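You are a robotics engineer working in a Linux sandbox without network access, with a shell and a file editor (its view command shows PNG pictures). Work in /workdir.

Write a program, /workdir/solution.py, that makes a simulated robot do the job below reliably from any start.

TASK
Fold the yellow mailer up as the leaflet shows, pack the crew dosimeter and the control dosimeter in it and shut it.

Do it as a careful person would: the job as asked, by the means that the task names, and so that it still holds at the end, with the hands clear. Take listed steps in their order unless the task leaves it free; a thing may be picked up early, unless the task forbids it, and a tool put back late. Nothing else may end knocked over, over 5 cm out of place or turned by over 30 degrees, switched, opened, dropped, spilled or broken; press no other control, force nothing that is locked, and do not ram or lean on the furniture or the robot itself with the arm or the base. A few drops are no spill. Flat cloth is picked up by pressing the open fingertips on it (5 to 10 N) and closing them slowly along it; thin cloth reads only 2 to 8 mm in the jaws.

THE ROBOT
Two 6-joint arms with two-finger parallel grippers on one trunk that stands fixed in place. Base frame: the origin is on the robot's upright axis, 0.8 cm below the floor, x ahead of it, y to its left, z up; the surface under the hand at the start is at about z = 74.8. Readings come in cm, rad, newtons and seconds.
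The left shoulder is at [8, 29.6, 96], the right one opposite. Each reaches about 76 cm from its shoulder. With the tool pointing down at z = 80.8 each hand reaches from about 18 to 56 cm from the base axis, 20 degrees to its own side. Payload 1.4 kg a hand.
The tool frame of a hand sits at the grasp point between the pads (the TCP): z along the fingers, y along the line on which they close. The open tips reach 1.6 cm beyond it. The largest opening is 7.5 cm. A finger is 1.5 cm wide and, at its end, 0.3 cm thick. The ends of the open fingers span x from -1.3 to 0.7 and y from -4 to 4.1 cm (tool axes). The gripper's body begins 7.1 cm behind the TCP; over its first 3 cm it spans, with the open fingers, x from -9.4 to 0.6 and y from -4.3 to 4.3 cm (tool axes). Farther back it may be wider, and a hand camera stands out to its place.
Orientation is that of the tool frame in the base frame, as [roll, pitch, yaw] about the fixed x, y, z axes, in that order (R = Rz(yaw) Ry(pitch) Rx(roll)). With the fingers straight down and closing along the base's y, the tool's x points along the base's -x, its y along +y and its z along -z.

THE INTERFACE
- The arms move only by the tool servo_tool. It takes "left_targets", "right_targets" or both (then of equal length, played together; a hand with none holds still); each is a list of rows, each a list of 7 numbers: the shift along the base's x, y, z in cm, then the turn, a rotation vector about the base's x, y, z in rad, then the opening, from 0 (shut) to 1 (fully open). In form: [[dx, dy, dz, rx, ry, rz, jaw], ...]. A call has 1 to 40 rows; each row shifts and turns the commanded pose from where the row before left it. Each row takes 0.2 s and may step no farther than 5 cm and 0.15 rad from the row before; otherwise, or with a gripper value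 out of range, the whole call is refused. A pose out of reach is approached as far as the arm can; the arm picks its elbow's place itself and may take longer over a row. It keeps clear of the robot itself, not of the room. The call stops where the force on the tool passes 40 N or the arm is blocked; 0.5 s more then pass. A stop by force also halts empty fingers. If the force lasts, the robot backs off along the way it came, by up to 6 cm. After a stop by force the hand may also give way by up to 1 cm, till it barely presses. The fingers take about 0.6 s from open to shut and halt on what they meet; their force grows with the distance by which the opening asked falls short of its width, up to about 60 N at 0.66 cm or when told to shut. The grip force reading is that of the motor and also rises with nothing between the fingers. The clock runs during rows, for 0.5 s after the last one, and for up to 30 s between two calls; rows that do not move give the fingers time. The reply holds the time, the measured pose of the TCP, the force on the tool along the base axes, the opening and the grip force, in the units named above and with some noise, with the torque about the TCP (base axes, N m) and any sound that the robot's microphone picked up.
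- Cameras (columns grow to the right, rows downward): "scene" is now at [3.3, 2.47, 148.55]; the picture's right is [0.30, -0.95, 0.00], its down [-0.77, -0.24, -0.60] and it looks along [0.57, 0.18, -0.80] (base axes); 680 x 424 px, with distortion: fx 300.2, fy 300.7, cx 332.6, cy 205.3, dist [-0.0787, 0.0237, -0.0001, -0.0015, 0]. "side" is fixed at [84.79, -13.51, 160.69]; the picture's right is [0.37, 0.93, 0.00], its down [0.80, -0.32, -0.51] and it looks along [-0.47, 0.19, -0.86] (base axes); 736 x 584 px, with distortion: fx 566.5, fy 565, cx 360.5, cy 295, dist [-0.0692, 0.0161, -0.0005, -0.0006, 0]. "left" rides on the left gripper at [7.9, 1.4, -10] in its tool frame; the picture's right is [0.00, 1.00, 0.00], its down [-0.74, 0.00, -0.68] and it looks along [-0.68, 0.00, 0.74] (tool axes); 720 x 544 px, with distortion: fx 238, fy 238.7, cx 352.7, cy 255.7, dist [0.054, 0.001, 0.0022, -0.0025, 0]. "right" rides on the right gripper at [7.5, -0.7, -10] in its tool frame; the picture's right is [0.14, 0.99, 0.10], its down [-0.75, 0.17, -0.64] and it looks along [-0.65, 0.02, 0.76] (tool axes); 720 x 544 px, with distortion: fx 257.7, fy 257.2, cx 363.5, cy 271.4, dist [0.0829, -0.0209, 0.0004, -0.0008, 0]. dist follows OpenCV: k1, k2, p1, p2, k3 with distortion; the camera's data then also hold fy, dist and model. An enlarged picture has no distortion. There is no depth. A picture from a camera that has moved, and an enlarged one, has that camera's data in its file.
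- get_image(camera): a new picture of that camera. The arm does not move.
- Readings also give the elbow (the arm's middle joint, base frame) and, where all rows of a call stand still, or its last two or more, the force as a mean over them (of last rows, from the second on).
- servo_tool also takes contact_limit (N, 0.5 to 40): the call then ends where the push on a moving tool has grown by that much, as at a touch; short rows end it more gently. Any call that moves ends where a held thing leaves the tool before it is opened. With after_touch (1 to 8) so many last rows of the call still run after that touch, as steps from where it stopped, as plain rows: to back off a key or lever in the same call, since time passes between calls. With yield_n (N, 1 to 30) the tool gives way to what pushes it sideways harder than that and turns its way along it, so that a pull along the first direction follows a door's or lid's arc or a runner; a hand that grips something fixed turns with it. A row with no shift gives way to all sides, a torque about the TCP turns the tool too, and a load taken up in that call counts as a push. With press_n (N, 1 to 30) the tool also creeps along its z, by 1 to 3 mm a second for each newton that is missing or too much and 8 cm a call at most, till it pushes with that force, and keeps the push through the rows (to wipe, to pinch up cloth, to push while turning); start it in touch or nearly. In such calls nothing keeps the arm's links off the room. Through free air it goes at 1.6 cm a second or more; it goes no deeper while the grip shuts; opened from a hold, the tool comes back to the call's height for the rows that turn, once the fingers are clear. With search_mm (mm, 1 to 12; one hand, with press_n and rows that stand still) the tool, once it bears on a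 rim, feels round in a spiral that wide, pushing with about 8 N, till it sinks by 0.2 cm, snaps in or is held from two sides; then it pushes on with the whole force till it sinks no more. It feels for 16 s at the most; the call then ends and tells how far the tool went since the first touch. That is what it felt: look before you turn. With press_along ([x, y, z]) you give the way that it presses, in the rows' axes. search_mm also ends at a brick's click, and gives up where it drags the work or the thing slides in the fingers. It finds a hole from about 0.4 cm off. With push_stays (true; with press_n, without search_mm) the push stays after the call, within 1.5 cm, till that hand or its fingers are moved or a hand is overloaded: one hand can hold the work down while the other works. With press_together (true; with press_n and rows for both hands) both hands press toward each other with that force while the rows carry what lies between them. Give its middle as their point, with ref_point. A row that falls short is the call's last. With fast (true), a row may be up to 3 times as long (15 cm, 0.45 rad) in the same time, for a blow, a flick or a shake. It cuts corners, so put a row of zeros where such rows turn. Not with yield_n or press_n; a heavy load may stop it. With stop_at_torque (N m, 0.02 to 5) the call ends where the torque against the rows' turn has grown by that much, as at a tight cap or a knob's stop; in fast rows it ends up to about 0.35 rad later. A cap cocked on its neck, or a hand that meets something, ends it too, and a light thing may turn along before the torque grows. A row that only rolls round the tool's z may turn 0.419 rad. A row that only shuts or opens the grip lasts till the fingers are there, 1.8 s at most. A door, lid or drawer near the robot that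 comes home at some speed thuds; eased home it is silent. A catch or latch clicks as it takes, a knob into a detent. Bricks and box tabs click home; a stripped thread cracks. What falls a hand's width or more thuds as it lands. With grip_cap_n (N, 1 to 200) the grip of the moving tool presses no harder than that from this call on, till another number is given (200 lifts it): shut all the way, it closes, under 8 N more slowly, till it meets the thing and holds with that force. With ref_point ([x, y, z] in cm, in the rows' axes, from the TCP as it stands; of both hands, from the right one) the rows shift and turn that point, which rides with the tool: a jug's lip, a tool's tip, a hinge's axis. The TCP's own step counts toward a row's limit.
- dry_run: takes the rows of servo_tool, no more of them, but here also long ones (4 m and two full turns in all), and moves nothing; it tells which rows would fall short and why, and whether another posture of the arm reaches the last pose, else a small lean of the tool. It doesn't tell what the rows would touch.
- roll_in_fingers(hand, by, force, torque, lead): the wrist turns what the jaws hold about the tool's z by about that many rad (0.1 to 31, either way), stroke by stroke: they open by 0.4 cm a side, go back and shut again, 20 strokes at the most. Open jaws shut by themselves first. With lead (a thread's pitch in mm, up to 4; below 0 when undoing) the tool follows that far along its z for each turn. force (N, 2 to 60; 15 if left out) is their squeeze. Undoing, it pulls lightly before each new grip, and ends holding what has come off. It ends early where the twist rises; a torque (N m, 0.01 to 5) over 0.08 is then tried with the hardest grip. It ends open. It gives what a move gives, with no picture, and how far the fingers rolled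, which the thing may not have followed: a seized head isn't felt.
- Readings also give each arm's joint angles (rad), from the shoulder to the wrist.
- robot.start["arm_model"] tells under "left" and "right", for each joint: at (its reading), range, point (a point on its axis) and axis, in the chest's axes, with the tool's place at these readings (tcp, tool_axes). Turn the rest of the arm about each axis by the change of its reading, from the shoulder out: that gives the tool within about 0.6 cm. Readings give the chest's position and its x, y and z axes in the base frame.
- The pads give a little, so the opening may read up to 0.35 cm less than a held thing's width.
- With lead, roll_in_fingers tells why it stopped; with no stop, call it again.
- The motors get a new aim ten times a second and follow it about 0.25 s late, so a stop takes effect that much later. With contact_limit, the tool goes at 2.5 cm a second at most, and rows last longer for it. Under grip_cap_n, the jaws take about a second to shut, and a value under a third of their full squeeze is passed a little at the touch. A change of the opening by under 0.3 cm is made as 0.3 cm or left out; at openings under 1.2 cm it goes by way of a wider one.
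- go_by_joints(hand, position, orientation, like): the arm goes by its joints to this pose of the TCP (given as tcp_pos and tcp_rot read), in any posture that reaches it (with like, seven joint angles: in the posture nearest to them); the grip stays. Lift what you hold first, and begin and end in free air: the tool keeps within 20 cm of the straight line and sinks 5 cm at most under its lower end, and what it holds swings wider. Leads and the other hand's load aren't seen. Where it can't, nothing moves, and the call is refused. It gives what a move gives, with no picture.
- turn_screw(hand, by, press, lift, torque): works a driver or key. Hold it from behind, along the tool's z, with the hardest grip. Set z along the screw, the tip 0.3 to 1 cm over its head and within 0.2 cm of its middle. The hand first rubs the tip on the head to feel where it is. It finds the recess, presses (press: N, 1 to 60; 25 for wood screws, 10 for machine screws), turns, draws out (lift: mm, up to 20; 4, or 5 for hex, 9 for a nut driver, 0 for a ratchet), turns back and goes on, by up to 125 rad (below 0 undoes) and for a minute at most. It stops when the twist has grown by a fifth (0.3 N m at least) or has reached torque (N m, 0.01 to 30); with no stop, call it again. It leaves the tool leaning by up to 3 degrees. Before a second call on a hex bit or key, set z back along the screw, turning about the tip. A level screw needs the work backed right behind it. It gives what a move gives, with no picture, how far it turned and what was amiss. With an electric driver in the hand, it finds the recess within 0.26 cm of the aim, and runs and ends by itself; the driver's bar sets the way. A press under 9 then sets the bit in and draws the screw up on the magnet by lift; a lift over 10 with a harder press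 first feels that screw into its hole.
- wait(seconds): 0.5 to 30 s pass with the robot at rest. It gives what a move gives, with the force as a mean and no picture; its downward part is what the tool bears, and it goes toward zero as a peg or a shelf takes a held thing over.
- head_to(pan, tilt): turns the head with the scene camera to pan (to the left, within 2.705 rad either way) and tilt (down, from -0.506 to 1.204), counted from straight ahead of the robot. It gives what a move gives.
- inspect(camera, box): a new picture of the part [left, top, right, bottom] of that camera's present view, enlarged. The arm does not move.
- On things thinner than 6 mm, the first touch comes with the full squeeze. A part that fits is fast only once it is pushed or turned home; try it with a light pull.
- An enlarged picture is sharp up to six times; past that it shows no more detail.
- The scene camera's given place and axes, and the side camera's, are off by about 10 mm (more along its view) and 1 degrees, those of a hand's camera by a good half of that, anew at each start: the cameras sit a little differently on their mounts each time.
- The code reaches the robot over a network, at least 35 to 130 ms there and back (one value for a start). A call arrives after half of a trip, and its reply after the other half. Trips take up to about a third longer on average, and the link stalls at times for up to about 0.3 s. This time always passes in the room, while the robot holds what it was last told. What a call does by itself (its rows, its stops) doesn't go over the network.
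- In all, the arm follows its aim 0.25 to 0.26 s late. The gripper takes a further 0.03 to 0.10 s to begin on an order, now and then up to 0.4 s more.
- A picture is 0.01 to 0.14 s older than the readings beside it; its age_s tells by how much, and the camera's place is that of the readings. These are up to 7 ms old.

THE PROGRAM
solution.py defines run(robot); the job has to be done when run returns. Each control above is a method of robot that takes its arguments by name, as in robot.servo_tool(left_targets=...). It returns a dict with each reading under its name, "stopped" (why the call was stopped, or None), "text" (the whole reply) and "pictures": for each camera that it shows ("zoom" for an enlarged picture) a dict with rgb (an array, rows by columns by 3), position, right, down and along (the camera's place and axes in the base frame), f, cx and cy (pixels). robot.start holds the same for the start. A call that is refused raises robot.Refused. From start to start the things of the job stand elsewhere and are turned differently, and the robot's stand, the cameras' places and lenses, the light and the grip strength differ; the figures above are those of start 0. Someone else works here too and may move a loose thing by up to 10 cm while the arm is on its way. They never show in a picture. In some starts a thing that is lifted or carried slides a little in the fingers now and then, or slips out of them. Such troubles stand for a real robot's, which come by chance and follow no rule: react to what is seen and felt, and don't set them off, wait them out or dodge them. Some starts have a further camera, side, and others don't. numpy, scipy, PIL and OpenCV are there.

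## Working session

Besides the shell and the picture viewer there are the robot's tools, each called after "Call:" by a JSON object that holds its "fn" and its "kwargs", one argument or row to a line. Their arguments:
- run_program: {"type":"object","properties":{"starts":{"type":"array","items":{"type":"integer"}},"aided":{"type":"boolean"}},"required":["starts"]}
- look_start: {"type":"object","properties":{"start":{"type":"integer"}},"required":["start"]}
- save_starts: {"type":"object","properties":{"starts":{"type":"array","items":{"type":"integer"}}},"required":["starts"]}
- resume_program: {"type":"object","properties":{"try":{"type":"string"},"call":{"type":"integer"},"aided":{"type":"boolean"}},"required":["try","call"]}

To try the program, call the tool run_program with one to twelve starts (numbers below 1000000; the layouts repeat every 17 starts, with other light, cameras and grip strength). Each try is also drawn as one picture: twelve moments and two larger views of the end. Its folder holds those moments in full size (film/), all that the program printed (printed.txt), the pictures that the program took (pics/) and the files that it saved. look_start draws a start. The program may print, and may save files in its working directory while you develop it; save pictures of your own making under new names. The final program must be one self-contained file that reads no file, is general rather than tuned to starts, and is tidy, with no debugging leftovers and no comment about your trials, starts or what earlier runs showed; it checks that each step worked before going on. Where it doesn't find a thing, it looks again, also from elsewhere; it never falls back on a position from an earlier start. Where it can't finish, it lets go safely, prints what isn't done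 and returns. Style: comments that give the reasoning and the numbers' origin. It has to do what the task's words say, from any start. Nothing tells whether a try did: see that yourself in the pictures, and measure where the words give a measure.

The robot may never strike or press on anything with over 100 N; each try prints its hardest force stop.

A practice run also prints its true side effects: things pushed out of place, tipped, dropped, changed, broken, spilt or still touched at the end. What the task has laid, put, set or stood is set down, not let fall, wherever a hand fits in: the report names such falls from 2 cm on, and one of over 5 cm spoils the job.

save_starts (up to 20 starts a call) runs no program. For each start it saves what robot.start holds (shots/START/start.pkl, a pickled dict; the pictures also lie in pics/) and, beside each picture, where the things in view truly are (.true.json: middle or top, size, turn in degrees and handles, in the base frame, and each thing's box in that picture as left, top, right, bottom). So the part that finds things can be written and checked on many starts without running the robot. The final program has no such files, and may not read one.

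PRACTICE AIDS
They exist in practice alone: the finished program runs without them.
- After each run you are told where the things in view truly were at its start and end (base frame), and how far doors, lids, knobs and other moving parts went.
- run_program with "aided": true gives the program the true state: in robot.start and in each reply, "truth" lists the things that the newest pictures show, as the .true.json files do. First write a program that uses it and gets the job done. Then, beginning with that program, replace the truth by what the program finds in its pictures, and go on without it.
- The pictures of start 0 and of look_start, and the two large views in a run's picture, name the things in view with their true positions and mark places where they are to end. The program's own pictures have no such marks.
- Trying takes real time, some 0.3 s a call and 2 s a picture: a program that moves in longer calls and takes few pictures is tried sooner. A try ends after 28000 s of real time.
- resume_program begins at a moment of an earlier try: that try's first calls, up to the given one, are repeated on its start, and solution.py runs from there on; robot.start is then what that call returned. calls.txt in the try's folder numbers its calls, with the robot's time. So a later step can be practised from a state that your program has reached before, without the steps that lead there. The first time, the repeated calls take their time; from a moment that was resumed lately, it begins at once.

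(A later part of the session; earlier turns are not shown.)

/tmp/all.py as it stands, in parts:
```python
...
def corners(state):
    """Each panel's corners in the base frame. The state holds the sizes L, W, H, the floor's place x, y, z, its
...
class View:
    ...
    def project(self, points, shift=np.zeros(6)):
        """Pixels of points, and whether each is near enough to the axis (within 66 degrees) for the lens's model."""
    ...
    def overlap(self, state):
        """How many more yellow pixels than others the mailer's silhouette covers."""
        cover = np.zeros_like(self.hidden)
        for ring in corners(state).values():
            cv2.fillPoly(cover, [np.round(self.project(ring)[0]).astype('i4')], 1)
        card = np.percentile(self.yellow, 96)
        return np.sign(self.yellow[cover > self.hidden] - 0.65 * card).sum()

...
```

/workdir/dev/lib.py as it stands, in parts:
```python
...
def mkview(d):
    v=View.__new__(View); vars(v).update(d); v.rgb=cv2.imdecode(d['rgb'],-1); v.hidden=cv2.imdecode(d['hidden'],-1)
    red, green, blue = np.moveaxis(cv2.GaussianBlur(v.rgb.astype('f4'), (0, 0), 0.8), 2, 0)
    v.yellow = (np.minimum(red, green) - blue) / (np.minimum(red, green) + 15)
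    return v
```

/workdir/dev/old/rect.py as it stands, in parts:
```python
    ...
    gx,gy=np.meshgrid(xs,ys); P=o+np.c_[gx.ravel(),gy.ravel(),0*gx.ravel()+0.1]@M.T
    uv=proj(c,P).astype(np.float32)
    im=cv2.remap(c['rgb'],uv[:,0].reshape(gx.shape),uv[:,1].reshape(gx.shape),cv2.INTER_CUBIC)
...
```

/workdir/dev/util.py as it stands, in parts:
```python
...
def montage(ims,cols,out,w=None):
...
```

```bash
cd /workdir/dev && cat harness.py mk.py col.py lk.py lib.py m.py l.sh l3.sh mock.py; ls /workdir; ls /workdir/tries 2>/dev/null | tail -20
```

```text
# ================================================================ development harness
import sys, time, pickle, json, base64, zlib, traceback
np.set_printoptions(precision=1, suppress=True, linewidth=200)
SH={'front wall':'F','back wall':'B','lid':'lid','tuck flap':'tuck'}
KEY={'F':'front','B':'back','lid':'lid','tuck':'tuck'}
for _s,_a in HAND.items():
    for _n,_k,_m in (('front ear','fe','front ear'),('back ear','be','back ear'),('outer wall','O','outer'),('wall top','T','top'),('inner wall','I','inner'),('lid wing','W','wing')):
        SH[_a+' '+_n]=_a[0]+_k; KEY[_a[0]+_k]=(_m,_s)
TRUTH={}; HIST=[]; LOOKS=[]
def say(*a):
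    with open('log.txt','a') as f: print(*a,file=f)
def vec(v,n=1): return '['+' '.join(f'{x:.{n}f}' for x in v)+']'
def angs(r):
    T={t['name'].replace('yellow mailer ',''):t for t in r.get('truth',[])}; m=T.get('yellow mailer')
    return (f"{vec(m['centre'])} {m['yaw']:.0f}/{m['tilt']} " if m else '')+' '.join(f"{SH[n]}={T[n]['now']:.0f}" for n in SH if n in T and abs(T[n]['now'])>1.5)
def boxtext(b): return f"{vec([b[k] for k in 'xyz'])} {b['yaw']:.0f}/{b.get('tilt',0):.0f} "+' '.join(f"{k}={b[n]:.0f}" for k,n in KEY.items() if abs(b.get(n,0))>1.5)
class Spy:
    def __init__(s,robot): s.r=robot; s.Refused=robot.Refused; s.start=robot.start if 'left_tcp_pos' in robot.start else robot.wait(seconds=.5); s.t=s.start['t']; s.last=s.start
    def __getattr__(s,name):
        def call(**kw):
            r=getattr(s.r,name)(**kw); s.t=r.get('t',s.t); s.last=r
            for t in r.get('truth',[]): TRUTH[t['name'].replace('yellow mailer ','')]=t
            return r
        return call
def caller():
    f=sys._getframe(2); return f'{f.f_code.co_name}:{f.f_lineno-f.f_code.co_firstlineno}'
_move=Rig.move
def move(self,paths,*a,**kw):
    tag=caller(); ends={s:p if isinstance(p,Aim) else p[-1] for s,p in paths.items()}
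    for s,p in paths.items():
        m=min(leeway(s,x) for x in ([p] if isinstance(p,Aim) else p))
        if m<.05: say('   IK!',tag,s,round(m,2))
    try: _move(self,paths,*a,**kw)
    finally:
        r=self.reply; out=f"{r['t']:.0f} {tag}"
        for s,e in ends.items(): out+=f" {HAND[s][0]} e{vec(self.pose(s).pos-e.pos)} F{vec(self.force(s),0)}"+(f" g{self.reading(s).gap}" if self.reading(s).gap>.05 else '')
        known=('t:','left_','right_','left joints','right joints','chest','head pan')
        say(out,*[l[:90] for l in r['text'].split('\n') if not l.startswith(known)],'::',angs(r))
        HIST.append(dict(tag=tag,t=r['t'],aim=dict(self.aim),pose={s:self.pose(s) for s in SIDES},truth=r.get('truth')))
Rig.move=move
_look=Job.look
def look(self,*a,**kw):
    tag=caller()
    before=dict(self.box)
    try: return _look(self,*a,**kw)
    finally:
        LOOKS.append(dict(tag=tag,a=a,kw=kw,before=before,after=dict(self.box),truth=dict(TRUTH),
            views=[{k:(cv2.imencode('.png',v)[1] if k in('rgb','hidden') else v) for k,v in vars(w).items() if k!='yellow'} for w in self.views]))
        pickle.dump(LOOKS,open('looks.pkl','wb'))
        say('   LOOK',tag,vec(self.views[0].support(self.box,2.5),0),boxtext(self.box),'  TRUE',angs(self.robot.last))
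Job.look=look
def plain(x):
    if isinstance(x,(Aim,Brick)): return (type(x).__name__,*x)
    if isinstance(x,dict): return {k:plain(v) for k,v in x.items()}
    if isinstance(x,list): return [plain(v) for v in x]
    return x
def fancy(x):
    if isinstance(x,tuple) and len(x) and isinstance(x[0],str) and x[0] in('Aim','Brick'): return globals()[x[0]](*x[1:])
    if isinstance(x,dict): return {k:fancy(v) for k,v in x.items()}
    return x
def parts(job): return dict(job=job,rig=job.rig,eyes=job.eyes)
def checkpoint(job,i):
    job.rig.wait(.5)
    st={n:plain({k:v for k,v in vars(o).items() if k not in('robot','rig','eyes','views')}) for n,o in parts(job).items()}
    if st['eyes']['whole']: st['eyes']['whole']['rgb']=np.zeros_like(st['eyes']['whole']['rgb'])
    CHECK[i]=(job.robot.t,st); pickle.dump(CHECK,open('check.pkl','wb')); pickle.dump(plain(HIST),open('hist.pkl','wb'))
CHECK={}; RESUME=None; SIDE={}
def snap(job,size=22):
    r=job.robot
    if 'x' not in job.box: return
    if 'c' not in SIDE:
        try: SIDE['c']=View(r.get_image(camera='side')['pictures']['side'])
        except r.Refused: SIDE['c']=None
    p=job.frame().origin+6*Z; v=SIDE['c']
    if v is None: job.eyes.scene(p,size); return
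    m=v.project(p)[0][0]; h=size*v.focal/np.linalg.norm(p-v.pos)*[1,.8]
    r.inspect(camera='side',box=np.r_[np.maximum(m-h,0),np.minimum(m+h,v.size)].astype(int).tolist())
def run(robot):
    job=Job(Spy(robot))
    if RESUME:
        for n,o in parts(job).items(): vars(o).update(fancy(pickle.loads(zlib.decompress(base64.b64decode(RESUME)))[n]))
    notes=[]
    try:
        for what,fn,*args in STEPS[FIRST:LAST]:
            step=fn.__name__+''.join(map(str,args))
            checkpoint(job,step); say('==',step); t0=time.process_time()
            for k in range(3):
                try: fn(job,*args); break
                except Failed as e:
                    say('RETRY',e); notes.append(f'{step}: {e}'); snap(job); job.stand_back()
                    if k==2: raise
            say('   cpu',round(time.process_time()-t0,1),'box',boxtext(job.box))
            snap(job)
        checkpoint(job,'end'); print('DONE',angs(job.rig.reply),notes)
    except Failed as e: print('FAILED',angs(job.rig.reply),notes); say('FAILED',e); snap(job)
    except Exception: print(traceback.format_exc()[-700:])
    pickle.dump(plain(HIST),open('hist.pkl','wb')); json.dump(TRUTH,open('truth.json','w'))
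#!/usr/bin/env python3
"""mk.py [-r RUN] first..last"""
import sys,pickle,glob,py_compile,base64,zlib,os
sys.path.insert(0,'/workdir/dev')
from lib import STEPS
D='/workdir/dev/'; a=sys.argv[1:]; run=None
if a[0]=='-r': run=a[1]; a=a[2:]
ALL=[f.__name__+''.join(map(str,x)) for _,f,*x in STEPS]
i,j=[[k for k,s in enumerate(ALL) if s.startswith(n)][0] if n else None for n in a[0].split('..')]
extra=f'\nFIRST,LAST={i},{None if j is None else j+1}\n'
if run:
    d=glob.glob(f'/workdir/runs/{run}')[0]; C=pickle.load(open(d+'/check.pkl','rb')); t,st=C[ALL[i]]
    L=[l.split() for l in open(d+'/calls.txt').read().strip().split('\n') if 'wait' in l]
    call=min(L,key=lambda l:abs(float(l[1])-t)); print(os.path.basename(d),'call',call[0],call[1],t)
    extra+='RESUME='+repr(base64.b64encode(zlib.compress(pickle.dumps(st))))+'\n'
files=['core.py','see.py','eyes.py']+sorted(os.path.basename(f) for f in glob.glob(D+'job[0-8].py'))+['harness.py']
open('/workdir/solution.py','w').write('\n'.join(open(D+f).read() for f in files)+extra)
py_compile.compile('/workdir/solution.py',doraise=True)
from lib import *
import itertools
def line(a,b,d=.5):
    a,b=np.array(a,float),np.array(b,float); n=int(np.linalg.norm(b-a)/d)+2; return a+np.linspace(0,1,n)[:,None]*(b-a)
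def boxpts(lo,hi,d=1.):
    g=[np.linspace(l,h,int((h-l)/d)+2) for l,h in zip(lo,hi)]; P=np.array(list(itertools.product(*g)))
    return P[((P==lo)|(P==hi)).sum(1)>=2]
from functools import cache
@cache
def handpts(gap):
    prof=[(.6,-6.3),(.6,1.6),(-.5,1.6),(-5.5,-3.6),(-9.4,-5.3),(-9.6,-6.3)]
    e=np.vstack([line(a,b) for a,b in zip(prof,prof[1:])]); th=np.interp(e[:,1],(-6.3,-4.9,-1,1.6),(2.6,2.4,.7,.25))*np.interp(e[:,0],(-9.6,-5,-1),(.7,.8,1))
    f=np.vstack([np.c_[e[:,0],s*(gap/2+k*th),e[:,1]] for s in(1,-1) for k in(0,1)])
    return dict(tip=f[f[:,2]>0],finger=f[f[:,2]<=0],body=boxpts([-9.8,-4.5,-8.7],[.6,4.5,-6.8]),cam=np.r_[boxpts([6.6,-2.4,-13],[9.8,2.4,-9.6]),line((-2,0,-11.5),(7,0,-11.5),1)])
def pdist(P,c):
    if len(c)==10 and np.linalg.norm(c[0]-c[-1])<1: c=c[3:7]
    n=unit(np.cross(c-c.mean(0),np.roll(c,-1,0)-c.mean(0)).sum(0))
    a=c; b=np.roll(c,-1,0); d=b-a; t=np.clip(((P[:,None]-a)*d).sum(2)/(d*d).sum(1),0,1); e=np.linalg.norm(P[:,None]-a-t[...,None]*d,axis=2).min(1)
    return np.where((np.cross(d,P[:,None]-a)@n>=0).all(1),abs((P-c[0])@n),e)
def clear(s,aim,C,z,skip=()):
    out={}
    for k,P in handpts(aim.gap).items():
        P=aim.pos+P@aim.rot.T
        if k!='tip': out[k,'table']=P[:,2].min()-z; out[k,'beam']=P[:,0].min()-17
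        for n,c in C.items():
            if (k,n) not in skip: out[k,n]=pdist(P,c).min()
    out['ik',0]=10*leeway(s,aim)
    return out
def far(aim): return max((aim.pos+P@aim.rot.T)[:,0].max() for P in handpts(aim.gap).values())
def worst(out,n=3): return ' '.join(f"{k[0]}/{k[1] if isinstance(k[1],(str,int)) else k[1][0]}={v:.1f}" for k,v in sorted(out.items(),key=lambda x:x[1])[:n])
DIMS=[(15.6,12.7,5.7),(17.4,10.6,4.7),(18.4,11.2,5.8)]
def best(fn,grid,top=3):
    res=[]
    for v in itertools.product(*grid.values()):
        kw=dict(zip(grid,v)); o={}
        for D in DIMS:
            for k,x in fn(*D,**kw).items(): o[k]=min(o.get(k,99),x)
        sv=sorted(o.values()); res.append((sv[0]+.1*sv[1]+.05*sv[2],kw,o))
    res.sort(key=lambda r:-r[0])
    for r in res[:top]: print('   ',*r[1].values(),' ',worst(r[2],4))
def state(L,W,H,only=None,**kw):
    st=dict(L=L,W=W,H=H,x=38,y=0,z=74,yaw=-90); st.update({(k.replace('_',' '),1) if k in('front_ear','back_ear','wing','outer','top','inner') else k:v for k,v in kw.items()})
    return {n:c for n,c in corners(st).items() if (n if isinstance(n,str) else n[0]) in only and (isinstance(n,str) or n[1]==1)}
F=Frame(38,0,74)
from lib import *
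import re
SH={'front wall':'front','back wall':'back','lid':'lid','tuck flap':'tuck'}
for s,a in HAND.items():
    for n,m in (('front ear','front ear'),('back ear','back ear'),('outer wall','outer'),('wall top','top'),('inner wall','inner'),('lid wing','wing')): SH[a+' '+n]=(m,s)
for d in sorted(sum((glob.glob(f'/workdir/runs/{a}*') for a in sys.argv[1:]),[])):
    Ls=pickle.load(open(d+'/looks.pkl','rb')); ag=re.findall(r'LOOK \S+ \[(\d+) (\d+)',open(d+'/log.txt').read()); print(d[14:])
    for l,a in zip(Ls,ag):
        T=l['truth']; b=l['after']; bad=[f"{k}={b.get(k,0):.0f}/{T[n]['now']:.0f}" for n,k in SH.items() if n in T and k in l['a'][0] and abs(b.get(k,0)-T[n]['now'])>9]
        r=int(a[0])/max(1,int(a[1]))
        if bad or r<.85: print('  ',l['tag'],f'{r:.2f}',*bad)
import glob as _g, os as _o, sys
sys.path.insert(0,'/workdir/dev')
from util import *
open('/tmp/all.py','w').write('\n'.join(open('/workdir/dev/'+_f).read() for _f in ['core.py','see.py','eyes.py']+sorted(_o.path.basename(f) for f in _g.glob('/workdir/dev/job[0-8].py'))))
exec(compile(open('/tmp/all.py').read(),'/tmp/all.py','exec'))
np.set_printoptions(precision=2,suppress=True,linewidth=200)
def mkview(d):
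    v=View.__new__(View); vars(v).update(d); v.rgb=cv2.imdecode(d['rgb'],-1); v.hidden=cv2.imdecode(d['hidden'],-1)
    red, green, blue = np.moveaxis(cv2.GaussianBlur(v.rgb.astype('f4'), (0, 0), 0.8), 2, 0)
    v.yellow = (np.minimum(red, green) - blue) / (np.minimum(red, green) + 15)
    return v
#!/usr/bin/env python3
import sys; sys.path.insert(0,'/workdir/dev')
from util import *
# m.py run pattern cols width [slice]
run=sorted(glob.glob('/workdir/runs/*'))[-1] if sys.argv[1]=='-' else glob.glob(f'/workdir/runs/{sys.argv[1]}*')[0]
fs=[f for f in sorted(glob.glob(run+'/pics/*'+sys.argv[2]+'*.png')) if not os.path.basename(f).startswith('000')]
if len(sys.argv)>5: fs=eval('fs['+sys.argv[5]+']')
ims=[]
for f in fs:
    im=np.array(Image.open(f).convert('RGB')); cv2.putText(im,os.path.basename(f)[:-4],(5,22),0,.7,(255,255,255),2); ims.append(im)
montage(ims,int(sys.argv[3]),'/tmp/a.png',int(sys.argv[4])); print(run,len(fs))
#!/bin/bash
# l.sh run_glob from to [exclude] [width]
for d in /workdir/runs/$1*; do echo "# $(basename $d)"; sed -n "/== $2/,/== ${3:-zzz}/p" $d/log.txt | grep -Ev "cpu|^==|${4:-zzzz}" | sed -E 's/-0([] ])/0\1/g; s/([[ -])0\./\1./g; s/  +/ /g' | cut -c1-${5:-200}; done
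#!/bin/bash
/workdir/dev/l.sh "$1" "$2" "$3" "$4" 400 | sed -E 's/ [lr]([fb]e|O|T|I)=(8[5-9]|9[0-6])//g; s/ [FB]=(8[7-9]|9[0-1])//g; s/ 7[2-5]\.[0-9]\]/]/g' | cut -c1-${5:-220}
"""Runs the steps on kinematics alone and reports the least leeway."""
from lib import *
import sys
LOW={}
def mmove(self,paths,speed=12,hold=0,**kw):
    f=sys._getframe(1)
    while f.f_code.co_name in('pinch','pin','bear'): f=f.f_back
    tag=f'{f.f_code.co_name}:{f.f_lineno-f.f_code.co_firstlineno}'
    for s,p in paths.items():
        p=[self.aim[s]]+([p] if isinstance(p,Aim) else p)
        for a,b in zip(p,p[1:]):
            for t in (.33,.67,1):
                c=Aim(a.pos+t*(b.pos-a.pos),turn(t*rotvec(b.rot@a.rot.T))@a.rot); m=leeway(s,c)
                pts=c.pos+np.array([[9.8,2,-13],[9.8,-2,-13],[9.8,0,-10],[-10,4.5,-8],[-10,-4.5,-8],[-8,0,-16]])@c.rot.T
                beam=min([x-17 for x,y,z in pts if z<91 and abs(y)<40]+[9])
                o=LOW.setdefault(tag,[9,None,9,None])
                if m<o[0]: o[:2]=m,(CASE,s,joints_for(s,c.pos,c.rot))
                if beam<o[2]: o[2:]=beam,CASE
        self.aim[s]=p[-1]
Rig.move=mmove; Rig.wait=lambda s,t:0; Rig.pose=lambda self,s:self.aim[s]
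def mk(L,W,H,z):
    j=Job.__new__(Job); j.rig=Rig.__new__(Rig); j.box=dict(L=L,W=W,H=H,z=z); j.rig.aim={s:j.aside(s) for s in SIDES}; j.rig.reply=dict(text='click'); j.rig.heard=1
    j.rig.reading=lambda s:j.rig.aim[s]._replace(gap=.13)
    j.holder=None; j.rig.force=lambda s:99*Z; j.rig.clicks=2
    return j
def mlook(self,doubts,expected={},scan={},hand=None):
    self.box={**self.box,**expected}
    if 'lid' in doubts: self.box.setdefault('lid',5)
    return self.box
Job.look=mlook
snap=lambda j:0
import lib; lib.snap=snap; lib.require=lambda *a:0
if __name__=='__main__':
    for D in ((15.6,12.7,5.7),(17.4,10.6,4.7),(18.4,11.8,5.8)):
        for z in (73,75):
            for x1,x2 in ((35,37),(41,44)):
                CASE=(D,z,x1,x2); j=mk(*D,z); j.lid_side=1; j.home=(x2,0); j.box.update(x=x1,y=4,yaw=180)
                for w,f,*a in STEPS[3:]:
                    if not w.startswith('pack'): f(j,*a)
    for k,o in LOW.items():
        if o[0]<.12: print(k,round(o[0],2),o[1])
        if o[2]<1: print(k,'beam',round(o[2],1),o[3])
__pycache__
dev
pics
runs
shots
solution.py
start0
```

```bash
cd /workdir/dev && ./l3.sh 068_start43 shut_lid zzz "withdraw" 230 | head -70; python3 lk.py 068_start43 068_start41
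```

```text
# 068_start43
654 view_lid:2 l e[-.1 .2 -.0] F[0 0 0] g7.49 :: [39.2 .8] -89/0 lid=2 tuck=60 lW=88
 LOOK view_lid:3 [403 403] [38.9 .4] -90/0 lid=5 tuck=60 lW=90 rW=92 TRUE [39.2 .8] -89/0 lid=2 tuck=60 lW=88
660 shut_lid:16 r e[-.6 .2 .3] F[-3 -2 -1] g5.18 :: [39.2 .8] -89/0 lid=2 tuck=60 lW=88 rW=90
661 shut_lid:18 r e[-.6 .1 -.3] F[0 1 1] g5.18 :: [39.2 .8] -89/0 lid=4 tuck=71 lW=88 rW=90
662 shut_lid:18 r e[-.4 .0 -.1] F[2 1 1] g4.87 :: [39.2 .8] -89/0 lid=19 tuck=76 lW=88 rW=90
664 shut_lid:18 r e[-.3 .1 .1] F[1 1 0] g4.87 :: [39.2 .8] -89/0 lid=31 tuck=81 lW=88 rW=90
665 shut_lid:18 r e[-.4 .3 .2] F[2 2 0] g4.58 :: [39.2 .8] -89/0 lid=53 tuck=74 lW=88 rW=90
668 shut_lid:19 l e[.1 .3 -.2] F[2 -2 -2] :: [39.2 .8] -89/0 B=92 lid=53 tuck=74 lW=88 rW=90
670 shut_lid:20 l e[.1 .2 -.1] F[4 0 0] :: [39.2 .8] -89/0 B=92 lid=53 tuck=74 lW=88 rW=90
671 shut_lid:23 r e[.2 .0 .1] F[0 1 1] g4.3 l e[-.2 .2 -.2] F[2 2 3] :: [39.1 .8] -88/0 B=92 lid=56 tuck=100 lW=88 rW=90
672 shut_lid:23 r e[-.2 .0 .0] F[-1 0 0] g3.7 l e[-.2 .3 -.2] F[2 0 3] :: [39.1 .8] -88/0 B=92 lid=61 tuck=107 lW=88 rW=90
673 shut_lid:23 r e[-.4 .0 -.0] F[-2 0 1] g3.1 l e[-.2 .3 -.2] F[3 1 2] :: [39.1 .8] -88/0 B=92 lid=65 tuck=118 lW=88 rW=90
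674 shut_lid:23 r e[-.3 .0 .4] F[-1 1 2] g3.1 l e[-.2 .3 -.2] F[2 1 1] :: [39.1 .8] -88/0 B=92 lid=68 tuck=118 lW=88 rW=90
675 shut_lid:23 r e[-.1 .1 .4] F[-2 0 2] g3.43 l e[-.2 .3 -.2] F[2 1 2] :: [39.1 .8] -88/0 B=92 lid=72 tuck=115 lW=88 rW=90
677 shut_lid:25 r e[-.3 .1 .1] F[-1 -1 1] g5.16 l e[.2 .1 .2] F[-1 2 -1] :: [39.1 .8] -88/0 B=92 lid=74 tuck=100 lW=88 rW=90
678 shut_lid:25 r e[-.2 .1 .1] F[0 1 0] g5.16 l e[.2 .1 .2] F[-1 0 0] :: [39.0 .8] -89/0 B=92 lid=78 tuck=99 lW=88 rW=90
678 shut_lid:25 r e[-.3 .2 .1] F[-1 -1 2] g5.16 l e[.2 .1 .2] F[-1 0 1] :: [39.0 .8] -89/0 B=92 lid=82 tuck=96 lW=88 rW=90
680 shut_lid:26 r e[-.9 -.3 -.1] F[0 0 6] g5.16 :: [39.0 .8] -89/0 lid=90 tuck=89 lW=88 rW=90
704 shut_lid:28 r e[-.5 .4 .2] F[1 1 1] l e[.2 .1 .1] F[0 0 0] :: [39.0 .8] -89/0 lW=88 rW=90
708 view_lid:2 l e[.0 .4 .4] F[-1 0 -1] g7.49 :: [39.0 .8] -89/0 lid=91 tuck=89 lW=88 rW=90
 LOOK view_lid:3 [355 358] [38.6 .4] -89/0 lid=72 tuck=90 lW=90 rW=92 TRUE [39.0 .8] -89/0 lid=91 tuck=89 lW=88 rW=90
RETRY the lid does not stay shut
720 view_lid:2 l e[.0 .3 .3] F[0 1 0] g7.49 :: [39.0 .8] -89/0 lid=91 tuck=89 lW=88 rW=90
 LOOK view_lid:3 [355 356] [38.5 .4] -89/0 lid=72 tuck=90 lW=90 rW=92 TRUE [39.0 .8] -89/0 lid=91 tuck=89 lW=88 rW=90
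725 shut_lid:16 r e[-.6 .0 .3] F[0 -2 0] g5.21 :: [39.0 .8] -89/0 lid=91 tuck=89 lW=88 rW=90
727 shut_lid:18 r e[-1.0 -.0 -.1] F[-1 -1 -1] g5.21 :: [39.0 .8] -89/0 lid=91 tuck=89 lW=88 rW=90
728 shut_lid:18 r e[-.9 -.2 -.3] F[-1 -2 0] g4.9 :: [39.0 .8] -89/0 lid=91 tuck=89 lW=88 rW=90
729 shut_lid:18 r e[-.8 -.1 -.2] F[-2 -2 0] g4.61 :: [39.0 .8] -89/0 lid=91 tuck=89 lW=88 rW=90
730 shut_lid:18 r e[-.8 -.1 -.1] F[-2 0 0] g4.61 :: [39.0 .8] -89/0 lid=91 tuck=89 lW=88 rW=90
733 shut_lid:19 l e[-.1 .2 -.3] F[4 -1 -2] :: [39.0 .8] -89/0 lid=91 tuck=89 lW=88 rW=90
734 shut_lid:20 l e[.2 .2 -.0] F[2 -1 0] :: [39.0 .8] -88/0 lid=91 tuck=89 lW=88 rW=90
735 shut_lid:23 r e[.7 -.0 .1] F[1 2 -1] g4.15 l e[-1.3 .2 -.2] F[0 0 0] :: [37.8 .6] -86/0 lid=91 tuck=89 lW=88 rW=90
737 shut_lid:23 r e[.4 -.3 .1] F[1 1 0] g3.55 l e[-1.3 .2 -.2] F[1 0 1] :: [37.8 .6] -86/0 lid=91 tuck=89 lW=88 rW=90
738 shut_lid:23 r e[.3 -.3 .1] F[0 0 0] g3.14 l e[-1.3 .2 -.2] F[1 0 0] :: [37.8 .6] -86/0 lid=91 tuck=89 lW=88 rW=90
739 shut_lid:23 r e[.3 -.3 .5] F[0 0 1] g3.14 l e[-1.3 .2 -.2] F[0 0 -1] :: [37.8 .6] -86/0 lid=91 tuck=89 lW=88 rW=90
740 shut_lid:23 r e[.2 -.4 .5] F[1 0 0] g3.46 l e[-1.3 .2 -.2] F[1 -1 0] :: [37.8 .6] -86/0 lid=91 tuck=89 lW=88 rW=90
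742 shut_lid:25 r e[-1.3 -.5 -.5] F[0 -1 0] g5.14 l e[-.0 -.0 .3] F[-3 1 0] :: [37.8 .6] -86/0 lid=91 tuck=89 rW=90
742 shut_lid:25 r e[-1.0 -.5 -.5] F[0 -1 1] g5.14 l e[-.0 .0 .3] F[0 -1 1] :: [37.8 .6] -86/0 lid=91 tuck=89 rW=90
743 shut_lid:25 r e[-1.0 -.4 -.4] F[-1 0 1] g5.14 l e[-.0 .0 .3] F[0 1 0] :: [37.8 .6] -86/0 lid=91 tuck=89 rW=90
745 shut_lid:26 r e[-1.2 -.7 -.1] F[-2 -2 9] g5.11 :: [37.8 .6] -86/0 lid=92 tuck=88 rW=90
769 shut_lid:28 r e[-.6 .3 .1] F[-1 2 0] l e[.2 -.1 .3] F[-2 -1 0] :: [37.8 .6] -86/0 lW=88 rW=90
773 view_lid:2 l e[.2 .1 .4] F[-1 -1 0] g7.49 :: [37.8 .6] -86/0 lid=92 tuck=88 lW=88 rW=90
 LOOK view_lid:3 [352 354] [37.3 .2] -87/0 lid=72 tuck=90 lW=90 rW=92 TRUE [37.8 .6] -86/0 lid=92 tuck=88 lW=88 rW=90
RETRY the lid does not stay shut
784 view_lid:2 l e[.3 .1 .5] F[0 0 1] g7.49 :: [37.8 .6] -86/0 lid=92 tuck=88 lW=88 rW=90
 LOOK view_lid:3 [371 372] [37.3 .2] -86/0 lid=72 tuck=13 lW=90 rW=92 TRUE [37.8 .6] -86/0 lid=92 tuck=88 lW=88 rW=90
790 shut_lid:16 r e[-.8 .1 .1] F[-1 -1 0] g5.23 :: [37.8 .6] -86/0 lid=92 tuck=88 rW=90
791 shut_lid:18 r e[-1.0 -.1 -.3] F[0 1 0] g5.23 :: [37.8 .6] -86/0 lid=92 tuck=88 lW=88 rW=90
792 shut_lid:18 r e[-1.0 -.1 -.4] F[-3 -1 0] g4.92 :: [37.8 .6] -86/0 lid=92 tuck=88 lW=88 rW=90
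793 shut_lid:18 r e[-.9 -.0 -.2] F[-1 0 0] g4.63 :: [37.8 .6] -86/0 lid=92 tuck=88 lW=88 rW=90
794 shut_lid:18 r e[-.8 .1 -.2] F[0 1 -1] g4.63 :: [37.8 .6] -86/0 lid=92 tuck=88 lW=88 rW=90
797 shut_lid:19 l e[.0 -.0 -.1] F[2 0 0] :: [37.8 .6] -86/0 lid=92 tuck=88 lW=88 rW=90
798 shut_lid:20 l e[.2 -.1 .0] F[0 0 0] :: [37.7 .6] -86/0 lid=92 tuck=88 lW=88 rW=90
799 shut_lid:23 r e[.6 -.0 .1] F[1 0 0] g4.32 l e[-1.1 -.1 -.2] F[0 0 1] :: [36.7 .2] -82/0 lid=91 tuck=88 lW=88 rW=90
800 shut_lid:23 r e[.4 -.2 .2] F[2 1 0] g3.65 l e[-1.1 -.1 -.2] F[1 0 -1] :: [36.7 .2] -82/0 lid=91 tuck=88 lW=88 rW=90
802 shut_lid:23 r e[.2 -.2 -.0] F[0 0 -1] g3.07 l e[-1.1 -.1 -.2] F[0 0 0] :: [36.7 .2] -82/0 lid=91 tuck=88 lW=88 rW=90
803 shut_lid:23 r e[.3 -.1 .5] F[1 1 0] g3.07 l e[-1.1 -.1 -.2] F[0 -1 -1] :: [36.7 .2] -82/0 lid=91 tuck=88 lW=88 rW=90
804 shut_lid:23 r e[.3 -.2 .4] F[0 0 1] g3.36 l e[-1.1 -.1 -.2] F[1 0 -1] :: [36.7 .2] -82/0 lid=91 tuck=88 lW=88 rW=90
805 shut_lid:25 r e[-1.2 -.4 -.7] F[-2 -2 1] g5.16 l e[-.1 -.2 .2] F[-1 1 2] :: [36.7 .2] -82/0 lid=91 tuck=88 rW=90
806 shut_lid:25 r e[-1.1 -.3 -.5] F[-2 -1 0] g5.16 l e[-.1 -.2 .2] F[1 0 0] :: [36.7 .2] -82/0 lid=91 tuck=88 rW=90
807 shut_lid:25 r e[-1.1 -.3 -.5] F[-1 0 1] g5.16 l e[-.1 -.2 .2] F[0 0 0] :: [36.7 .2] -82/0 lid=91 tuck=88 rW=90
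809 shut_lid:26 r e[-1.4 -.6 -.0] F[-2 -2 10] g5.14 :: [36.7 .2] -82/0 lid=92 tuck=88 rW=90
832 shut_lid:28 r e[-.5 .2 .1] F[-2 0 -1] l e[.1 -.2 .2] F[-1 -1 0] :: [36.7 .2] -82/0 lW=88 rW=90
836 view_lid:2 l e[.2 .1 .2] F[0 -1 0] g7.49 :: [36.7 .2] -82/0 lid=92 tuck=88 lW=88 rW=90
 LOOK view_lid:3 [382 388] [36.3 -.2] -82/0 lid=73 tuck=5 lW=90 rW=92 TRUE [36.7 .2] -82/0 lid=92 tuck=88 lW=88 rW=90
RETRY the lid does not stay shut
FAILED the lid does not stay shut
068_start41
   turn_round:18 1.00 front=61/88
   take_front:5 1.00 front=61/88
   view_lid:3 0.95 tuck=27/59
   view_lid:3 0.79 tuck=27/59
068_start43
   turn_round:18 0.99 front=60/88
   take_front:5 0.99 front=60/88
   fold_ears:23 0.98 ('front ear', 1)=88/97
   view_lid:3 0.99 lid=72/91
   view_lid:3 1.00 lid=72/91
   view_lid:3 0.99 lid=72/92
   view_lid:3 1.00 lid=72/92 tuck=13/88
   view_lid:3 0.98 lid=73/92 tuck=5/88
```

```bash
cd /workdir/dev && cat util.py && cat > vl.py <<'E'
from lib import *
def overlay(v,st,col=(255,0,0),img=None):
    im=v.rgb.copy() if img is None else img
    if img is None: im[v.hidden>0]=im[v.hidden>0]//2+np.array([0,0,60],np.uint8)
    for ring in corners(st).values():
        cv2.polylines(im,[np.round(v.project(ring)[0]).astype('i4')],True,col,1)
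    return im
if __name__=='__main__':
    ims=[]
    for run,idx in (('068_start43',1),('068_start41',0),('068_start41',1)):
        Ls=[l for l in pickle.load(open(f'/workdir/runs/{run}/looks.pkl','rb')) if l['tag'].startswith('view_lid')]
        l=Ls[idx]
        for d in l['views']:
            v=mkview(d); ims.append(overlay(v,l['after']))
        print(run,idx,l['before']['lid'],l['before']['tuck'],l['after']['lid'],l['after']['tuck'])
        for a in range(-10,91,10): print(a,[mkview(d).overlap({**l['before'],'lid':a}) for d in l['views']],end='; ')
        print()
    montage(ims,2,'/tmp/a.png',600)
E
python3 vl.py | sed 's/np.float32//g'
```

```text
import numpy as np, json, glob, cv2, pickle, sys, os
from PIL import Image
def loadpic(f):
    d=json.load(open(f.replace('.png','.json')))
    for k in ('position','right','down','along','dist'):
        if k in d: d[k]=np.array(d[k],float)
    d['rgb']=np.array(Image.open(f).convert('RGB')); return d
def proj(c,P):
    d=np.atleast_2d(P)-c['position']; z=d@c['along']; x=d@c['right']/z; y=d@c['down']/z
    k1,k2,p1,p2,k3=c.get('dist',np.zeros(5)); r2=x*x+y*y; g=1+k1*r2+k2*r2**2+k3*r2**3
    return np.c_[c['cx']+c['f']*(x*g+2*p1*x*y+p2*(r2+2*x*x)),c['cy']+c.get('fy',c['f'])*(y*g+p1*(r2+2*y*y)+2*p2*x*y)]
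def montage(ims,cols,out,w=None):
    w=w or max(i.shape[1] for i in ims)
    ims=[cv2.resize(i,(w,int(i.shape[0]*w/i.shape[1])),interpolation=cv2.INTER_AREA) for i in ims]
    rows=[]
    for a in range(0,len(ims),cols):
        h=max(i.shape[0] for i in ims[a:a+cols]); R=np.zeros((h,w*cols,3),np.uint8)
        for k,i in enumerate(ims[a:a+cols]): R[:i.shape[0],k*w:k*w+w]=i
        rows.append(R)
    Image.fromarray(np.vstack(rows)).save(out)
068_start43 1 90 90 72.27350373094869 89.99999999950936
-10 [(-14140.0), (3514.0)]; 0 [(-11487.0), (3401.0)]; 10 [(-8421.0), (3283.0)]; 20 [(-4762.0), (3282.0)]; 30 [(-859.0), (3325.0)]; 40 [(10.0), (3632.0)]; 50 [(64.0), (4177.0)]; 60 [(62.0), (4571.0)]; 70 [(62.0), (5002.0)]; 80 [(62.0), (4879.0)]; 90 [(62.0), (4614.0)]; 
068_start41 0 5.449577201835388 60.000000000404924 5.7897186790296065 59.999999999741405
-10 [(12320.0), (8271.0)]; 0 [(15549.0), (8433.0)]; 10 [(16032.0), (8564.0)]; 20 [(11770.0), (7955.0)]; 30 [(7258.0), (7083.0)]; 40 [(5560.0), (6061.0)]; 50 [(5701.0), (5276.0)]; 60 [(5795.0), (5011.0)]; 70 [(5802.0), (5494.0)]; 80 [(4950.0), (6169.0)]; 90 [(3942.0), (7038.0)]; 
068_start41 1 90 90 64.32251625681818 27.133435235110692
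-10 [(-10358.0), (5767.0)]; 0 [(-7346.0), (5619.0)]; 10 [(-3597.0), (5421.0)]; 20 [(666.0), (5223.0)]; 30 [(5206.0), (5380.0)]; 40 [(7125.0), (6021.0)]; 50 [(7302.0), (7052.0)]; 60 [(7417.0), (7410.0)]; 70 [(7422.0), (7573.0)]; 80 [(7422.0), (7333.0)]; 90 [(7422.0), (6911.0)]; 
```

View /tmp/a.png

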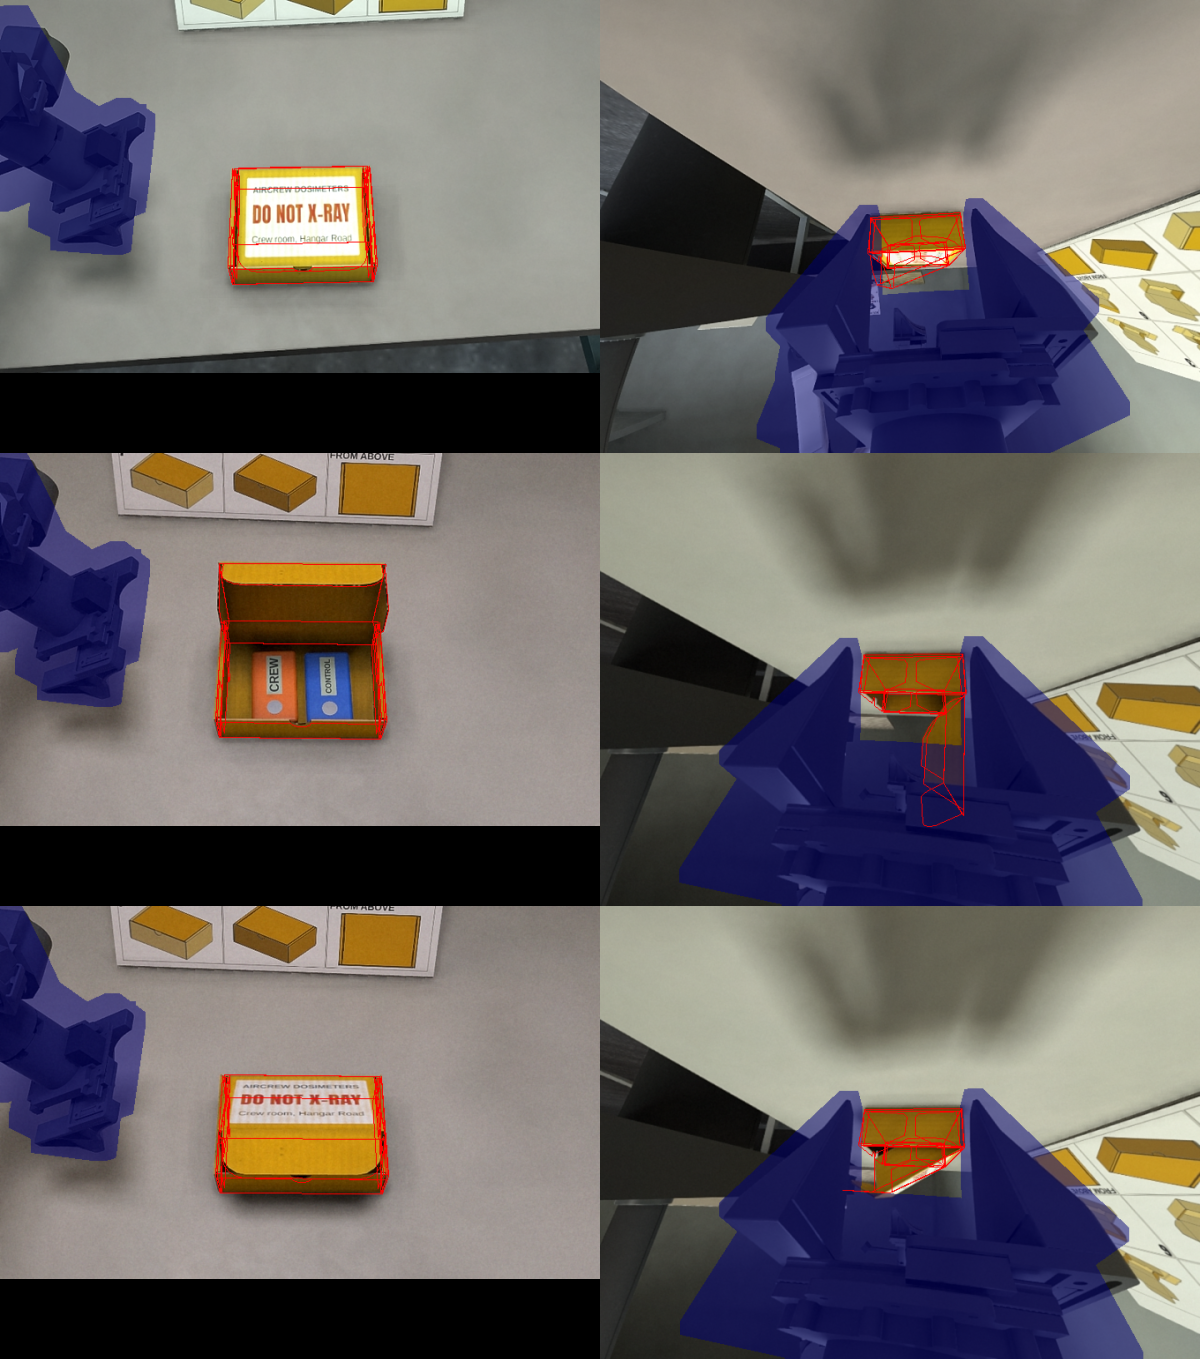

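```bash
cd /workdir/dev && ./l3.sh 068_start41 shut_lid zzz "withdraw" 200 | sed 's/ lW=.*//' | head -42; grep -h "cpu" /workdir/runs/068_start41/log.txt | head -1; python3 - <<'E'
import pickle,glob
for d in sorted(glob.glob('/workdir/runs/068*')):
    C=pickle.load(open(d+'/check.pkl','rb')); j=C['fold_walls'][1]['job']; b=j['box']; print(d[-7:],[round(float(b[k]),1) for k in 'LWHz'],j['home'])
E
```

```text
# 068_start41
701 view_lid:2 l e[.2 -.4 .1] F[0 1 -1] g7.5 :: [39.6 -.6] -91/0 lid=3 tuck=61
 LOOK view_lid:3 [390 400] [39.5 .3] -90/0 F=86 lid=6 tuck=60
705 shut_lid:16 r e[.5 -.2 .7] F[2 0 0] g5.2 :: [39.6 -.6] -91/0 lid=3 tuck=61
706 shut_lid:18 r e[.4 -.3 -.1] F[3 1 1] g5.2 :: [39.6 -.6] -91/0 lid=4 tuck=66
708 shut_lid:18 r e[.6 -.4 -.0] F[2 1 1] g4.9 :: [39.6 -.6] -91/0 lid=18 tuck=75
709 shut_lid:18 r e[.4 -.4 .2] F[2 0 2] g4.61 :: [39.6 -.6] -91/0 B=92 lid=28 tuck=89
710 shut_lid:18 r e[.7 -.2 .4] F[2 2 2] g4.62 :: [39.6 -.6] -91/0 B=92 lid=48 tuck=90
714 shut_lid:19 l e[.1 -.1 -.5] F[-2 1 0] :: [39.6 -.6] -91/0 B=92 lid=48 tuck=90
715 shut_lid:20 l e[.3 -.3 -.3] F[3 -1 0] :: [39.6 -.6] -91/0 B=92 lid=48 tuck=90
717 shut_lid:23 r e[1.0 -.4 .2] F[0 0 2] g4.16 l e[.0 -.3 -.2] F[3 1 0] :: [39.5 -.6] -91/0 B=92 lid=54 tuck=110
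718 shut_lid:23 r e[.8 -.4 .2] F[-1 1 1] g3.6 l e[.0 -.3 -.2] F[2 1 1] :: [39.5 -.6] -91/0 B=92 lid=56 tuck=120
719 shut_lid:23 r e[.8 -.4 .1] F[-2 -1 1] g3.12 l e[-.1 -.3 -.3] F[4 0 2] :: [39.4 -.6] -91/0 B=92 lid=60 tuck=132
720 shut_lid:23 r e[1.0 -.3 .7] F[0 1 1] g3.12 l e[-.1 -.3 -.3] F[1 -1 2] :: [39.4 -.6] -91/0 B=92 lid=61 tuck=133
721 shut_lid:23 r e[1.1 -.2 1.0] F[-2 0 2] g3.43 l e[-.1 -.3 -.3] F[2 -1 0] :: [39.4 -.6] -91/0 B=92 lid=64 tuck=130
722 shut_lid:25 r e[1.2 -.4 .5] F[-2 -2 3] g5.15 l e[.0 -.2 .0] F[0 0 -1] :: [39.4 -.6] -91/0 B=92 lid=68 tuck=96
723 shut_lid:25 r e[1.0 -.5 .2] F[-2 0 1] g5.14 l e[-.1 -.3 -.0] F[0 0 0] :: [39.3 -.6] -91/0 B=92 lid=76 tuck=74
724 shut_lid:25 r e[1.1 -.4 .2] F[-1 -1 0] g5.14 l e[-.1 -.3 -.0] F[0 1 0] :: [39.3 -.6] -91/0 B=92 lid=81 tuck=73
725 shut_lid:26 r e[.8 -.7 .3] F[-1 -2 7] g5.14 :: [39.3 -.6] -91/0 F=92 B=92 lid=87 tuck=60
750 shut_lid:28 r e[.8 -.1 .3] F[-1 0 0] l e[.2 -.4 .2] F[0 0 0] :: [39.3 -.6] -91/0
753 view_lid:2 l e[-.0 -.0 .2] F[0 0 0] g7.48 :: [39.3 -.6] -91/0 lid=57 tuck=59
 LOOK view_lid:3 [350 370] [39.1 .2] -89/0 F=86 lid=64 tuck=27
RETRY the lid does not stay shut
765 view_lid:2 l e[.1 -.0 .1] F[0 1 0] g7.5 :: [39.3 -.6] -91/0 lid=57 tuck=59
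 LOOK view_lid:3 [302 380] [39.2 .1] -90/0 F=86 lid=63 tuck=27
769 shut_lid:16 r e[.7 -.5 .2] F[-2 -1 -1] g5.17 :: [39.3 -.6] -91/0 lid=57 tuck=59
771 shut_lid:18 r e[.5 -.6 .0] F[0 -1 1] g5.17 :: [39.3 -.6] -91/0 lid=60 tuck=69
772 shut_lid:18 r e[.3 -.6 -.1] F[2 1 1] g4.87 :: [39.4 -.6] -91/0 lid=60 tuck=71
772 shut_lid:18 r e[.4 -.7 -.2] F[-1 -1 1] g4.87 :: [39.4 -.6] -91/0 lid=59 tuck=71
773 shut_lid:18 r e[.5 -.7 -.0] F[-1 -1 0] g4.57 :: [39.5 -.6] -90/0 lid=58 tuck=71
776 shut_lid:19 l e[.1 -.0 -.4] F[3 -1 -1] :: [39.5 -.6] -90/0 lid=58 tuck=71
777 shut_lid:20 l e[.3 -.1 -.1] F[2 0 0] :: [39.5 -.6] -90/0 lid=58 tuck=71
779 shut_lid:23 r e[.7 -.8 -.2] F[-3 -1 1] g4.3 l e[.1 -.1 -.1] F[3 1 0] :: [39.4 -.7] -89/0 lid=63 tuck=97
780 shut_lid:23 r e[.1 -.8 -.3] F[0 1 0] g3.64 l e[.2 -.1 -.2] F[4 0 2] :: [39.4 -.7] -89/0 lid=69 tuck=105
781 shut_lid:23 r e[-.2 -.8 -.7] F[-2 0 1] g3.16 l e[.2 -.1 -.2] F[4 0 2] :: [39.5 -.7] -89/0 lid=74 tuck=112
782 shut_lid:23 r e[-.1 -.8 -.5] F[-3 0 2] g3.16 l e[.2 -.1 -.2] F[3 0 0] :: [39.5 -.7] -89/0 lid=78 tuck=112
783 shut_lid:23 r e[.5 -.8 -.1] F[-2 -1 2] g3.48 l e[.2 -.1 -.2] F[2 1 1] :: [39.5 -.7] -89/0 lid=78 tuck=115
784 shut_lid:25 r e[.7 -.9 -.0] F[-1 -1 1] g5.1 l e[.4 -.3 .2] F[-1 1 0] :: [39.4 -.7] -89/0 lid=76 tuck=100
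785 shut_lid:25 r e[.7 -.8 -.1] F[-1 0 0] g5.1 l e[.4 -.3 .3] F[-1 0 -1] :: [39.4 -.7] -89/0 lid=80 tuck=98
786 shut_lid:25 r e[.8 -.8 -.0] F[-1 0 1] g5.1 l e[.4 -.3 .3] F[-1 0 0] :: [39.4 -.7] -89/0 lid=84 tuck=95
788 shut_lid:26 r e[.5 -1.0 -.2] F[0 0 6] g5.09 :: [39.4 -.7] -89/0 lid=91 tuck=89
812 shut_lid:28 r e[.6 -.5 .4] F[-1 0 -1] l e[.0 -.7 .3] F[0 0 -1] :: [39.4 -.7] -89/0
   cpu 3.9 box [40.3 -5.9 74.1] -134/0 
start35 [16.1, 12.2, 5.6, 74.2] (37, 6)
start36 [16.3, 12.9, 5.2, 74.6] (39, 0)
start40 [16.6, 12.7, 5.0, 73.8] (39, 0)
start41 [18.2, 12.4, 4.9, 74.1] (39, 0)
start43 [16.6, 12.8, 5.1, 73.5] (39, 0)
start44 [17.4, 12.8, 5.6, 73.7] (39, 0)
start45 [18.4, 11.5, 5.1, 73.2] (42, 0)
start55 [15.8, 12.8, 5.7, 73.0] (39, 0)
```

```bash
cd /workdir/dev && for r in 40 41 45; do ./l3.sh 068_start$r fold_wing1 fold_tuck "withdraw" 220 | grep -B7 RETRY; done
```

```text
579 take_lid:10 l e[.1 .1 .3] F[0 0 1] g5.04 :: [40.5 -.3] -91/0 lid=-6 tuck=3
581 pinch:1 l e[.1 .1 -.3] F[1 0 0] g0.12 :: [40.5 -.4] -90/0 lid=8 tuck=2
 LOOK take_lid:13 [323 337] [39.4 .2] -89/0 lid=12 lbe=84 rbe=79 TRUE [40.5 -.4] -90/0 lid=8 tuck=2
586 fold_wing:9 r e[-.3 .1 -.3] F[0 0 -1] :: [40.5 -.4] -90/0 lid=8 tuck=2
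589 fold_wing:10 r e[.7 -2.3 -.7] F[0 -4 1] :: [40.3 -.1] -90/0 lid=8 tuck=2 rW=86
605 fold_wing:12 r e[-.3 .2 -.0] F[0 0 0] :: [40.3 -.1] -90/0 lid=8 tuck=2 rW=50
 LOOK fold_wing:13 [307 325] [39.2 .4] -89/0 lid=11 lbe=84 rbe=79 rW=51 TRUE [40.3 -.1] -90/0 lid=8 tuck=2 rW=50
RETRY the right wing does not stay folded
514 take_lid:10 l e[.1 -.4 .5] F[-1 1 0] g4.98 :: [39.0 -.9] -92/0 lid=-4 tuck=3
516 pinch:1 l e[.2 -.2 .0] F[2 0 -1] g0.12 :: [39.5 -.8] -93/0 lid=9
 LOOK take_lid:13 [310 318] [39.4 .2] -91/0 lid=13 TRUE [39.5 -.8] -93/0 lid=9
521 fold_wing:9 r e[.3 -.2 .1] F[0 -1 0] :: [39.4 -.8] -93/0 lid=9
524 fold_wing:10 r e[1.0 -2.3 -.5] F[-1 -5 0] :: [39.6 -.4] -92/0 lid=9 rW=86
540 fold_wing:12 r e[.4 -.0 -.0] F[0 0 0] :: [39.5 -.5] -92/0 lid=9 rW=49
 LOOK fold_wing:13 [312 321] [39.4 .5] -91/0 lid=13 rW=51 TRUE [39.5 -.5] -92/0 lid=9 rW=49
RETRY the right wing does not stay folded
--
589 take_lid:10 r e[.4 -.1 .5] F[-1 -2 0] g5.0 :: [40.1 -.1] -92/0 lid=2 tuck=3 rW=85
591 pinch:1 r e[.6 -.3 -.1] F[1 0 0] g0.12 :: [40.8 -.3] -92/0 lid=8 rW=85
 LOOK take_lid:13 [323 335] [40.7 .7] -90/0 lid=12 rW=85 TRUE [40.8 -.3] -92/0 lid=8 rW=85
596 fold_wing:9 l e[.1 -.4 -.1] F[2 -1 0] :: [40.8 -.3] -92/0 lid=8 rW=85
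599 fold_wing:10 l e[1.0 2.0 -.3] F[-1 3 1] :: [40.5 -.6] -92/0 lid=8 lW=87 rW=85
615 fold_wing:12 l e[-.1 -.6 .3] F[0 -1 0] :: [40.3 -.5] -91/0 lid=8 lW=50 rW=85
 LOOK fold_wing:13 [308 318] [40.3 .5] -90/0 lid=12 lW=52 rW=85 TRUE [40.3 -.5] -91/0 lid=8 lW=50 rW=85
RETRY the left wing does not stay folded
523 take_lid:10 l e[-.1 -.1 .3] F[-3 -1 -1] g5.0 :: [42.4 .9] -89/0 lid=-6 tuck=5
525 pinch:1 l e[.1 -.1 -.1] F[0 0 0] g0.11 :: [42.8 1.0] -89/0 lid=9
 LOOK take_lid:13 [325 331] [42.3 .4] -90/0 lid=13 rbe=83 TRUE [42.8 1.0] -89/0 lid=9
530 fold_wing:9 r e[.2 .0 -.5] F[0 0 0] :: [42.7 1.0] -90/0 lid=9
534 fold_wing:10 r e[1.2 -2.3 -.9] F[0 -4 1] :: [42.9 1.4] -89/0 lid=9 tuck=2 rW=86
550 fold_wing:12 r e[.6 .3 -.4] F[-1 1 0] :: [42.8 1.2] -89/0 lid=9 tuck=2 rW=50
 LOOK fold_wing:13 [309 310] [42.4 .7] -90/0 lid=13 rbe=83 rW=51 TRUE [42.8 1.2] -89/0 lid=9 tuck=2 rW=50
RETRY the right wing does not stay folded
```

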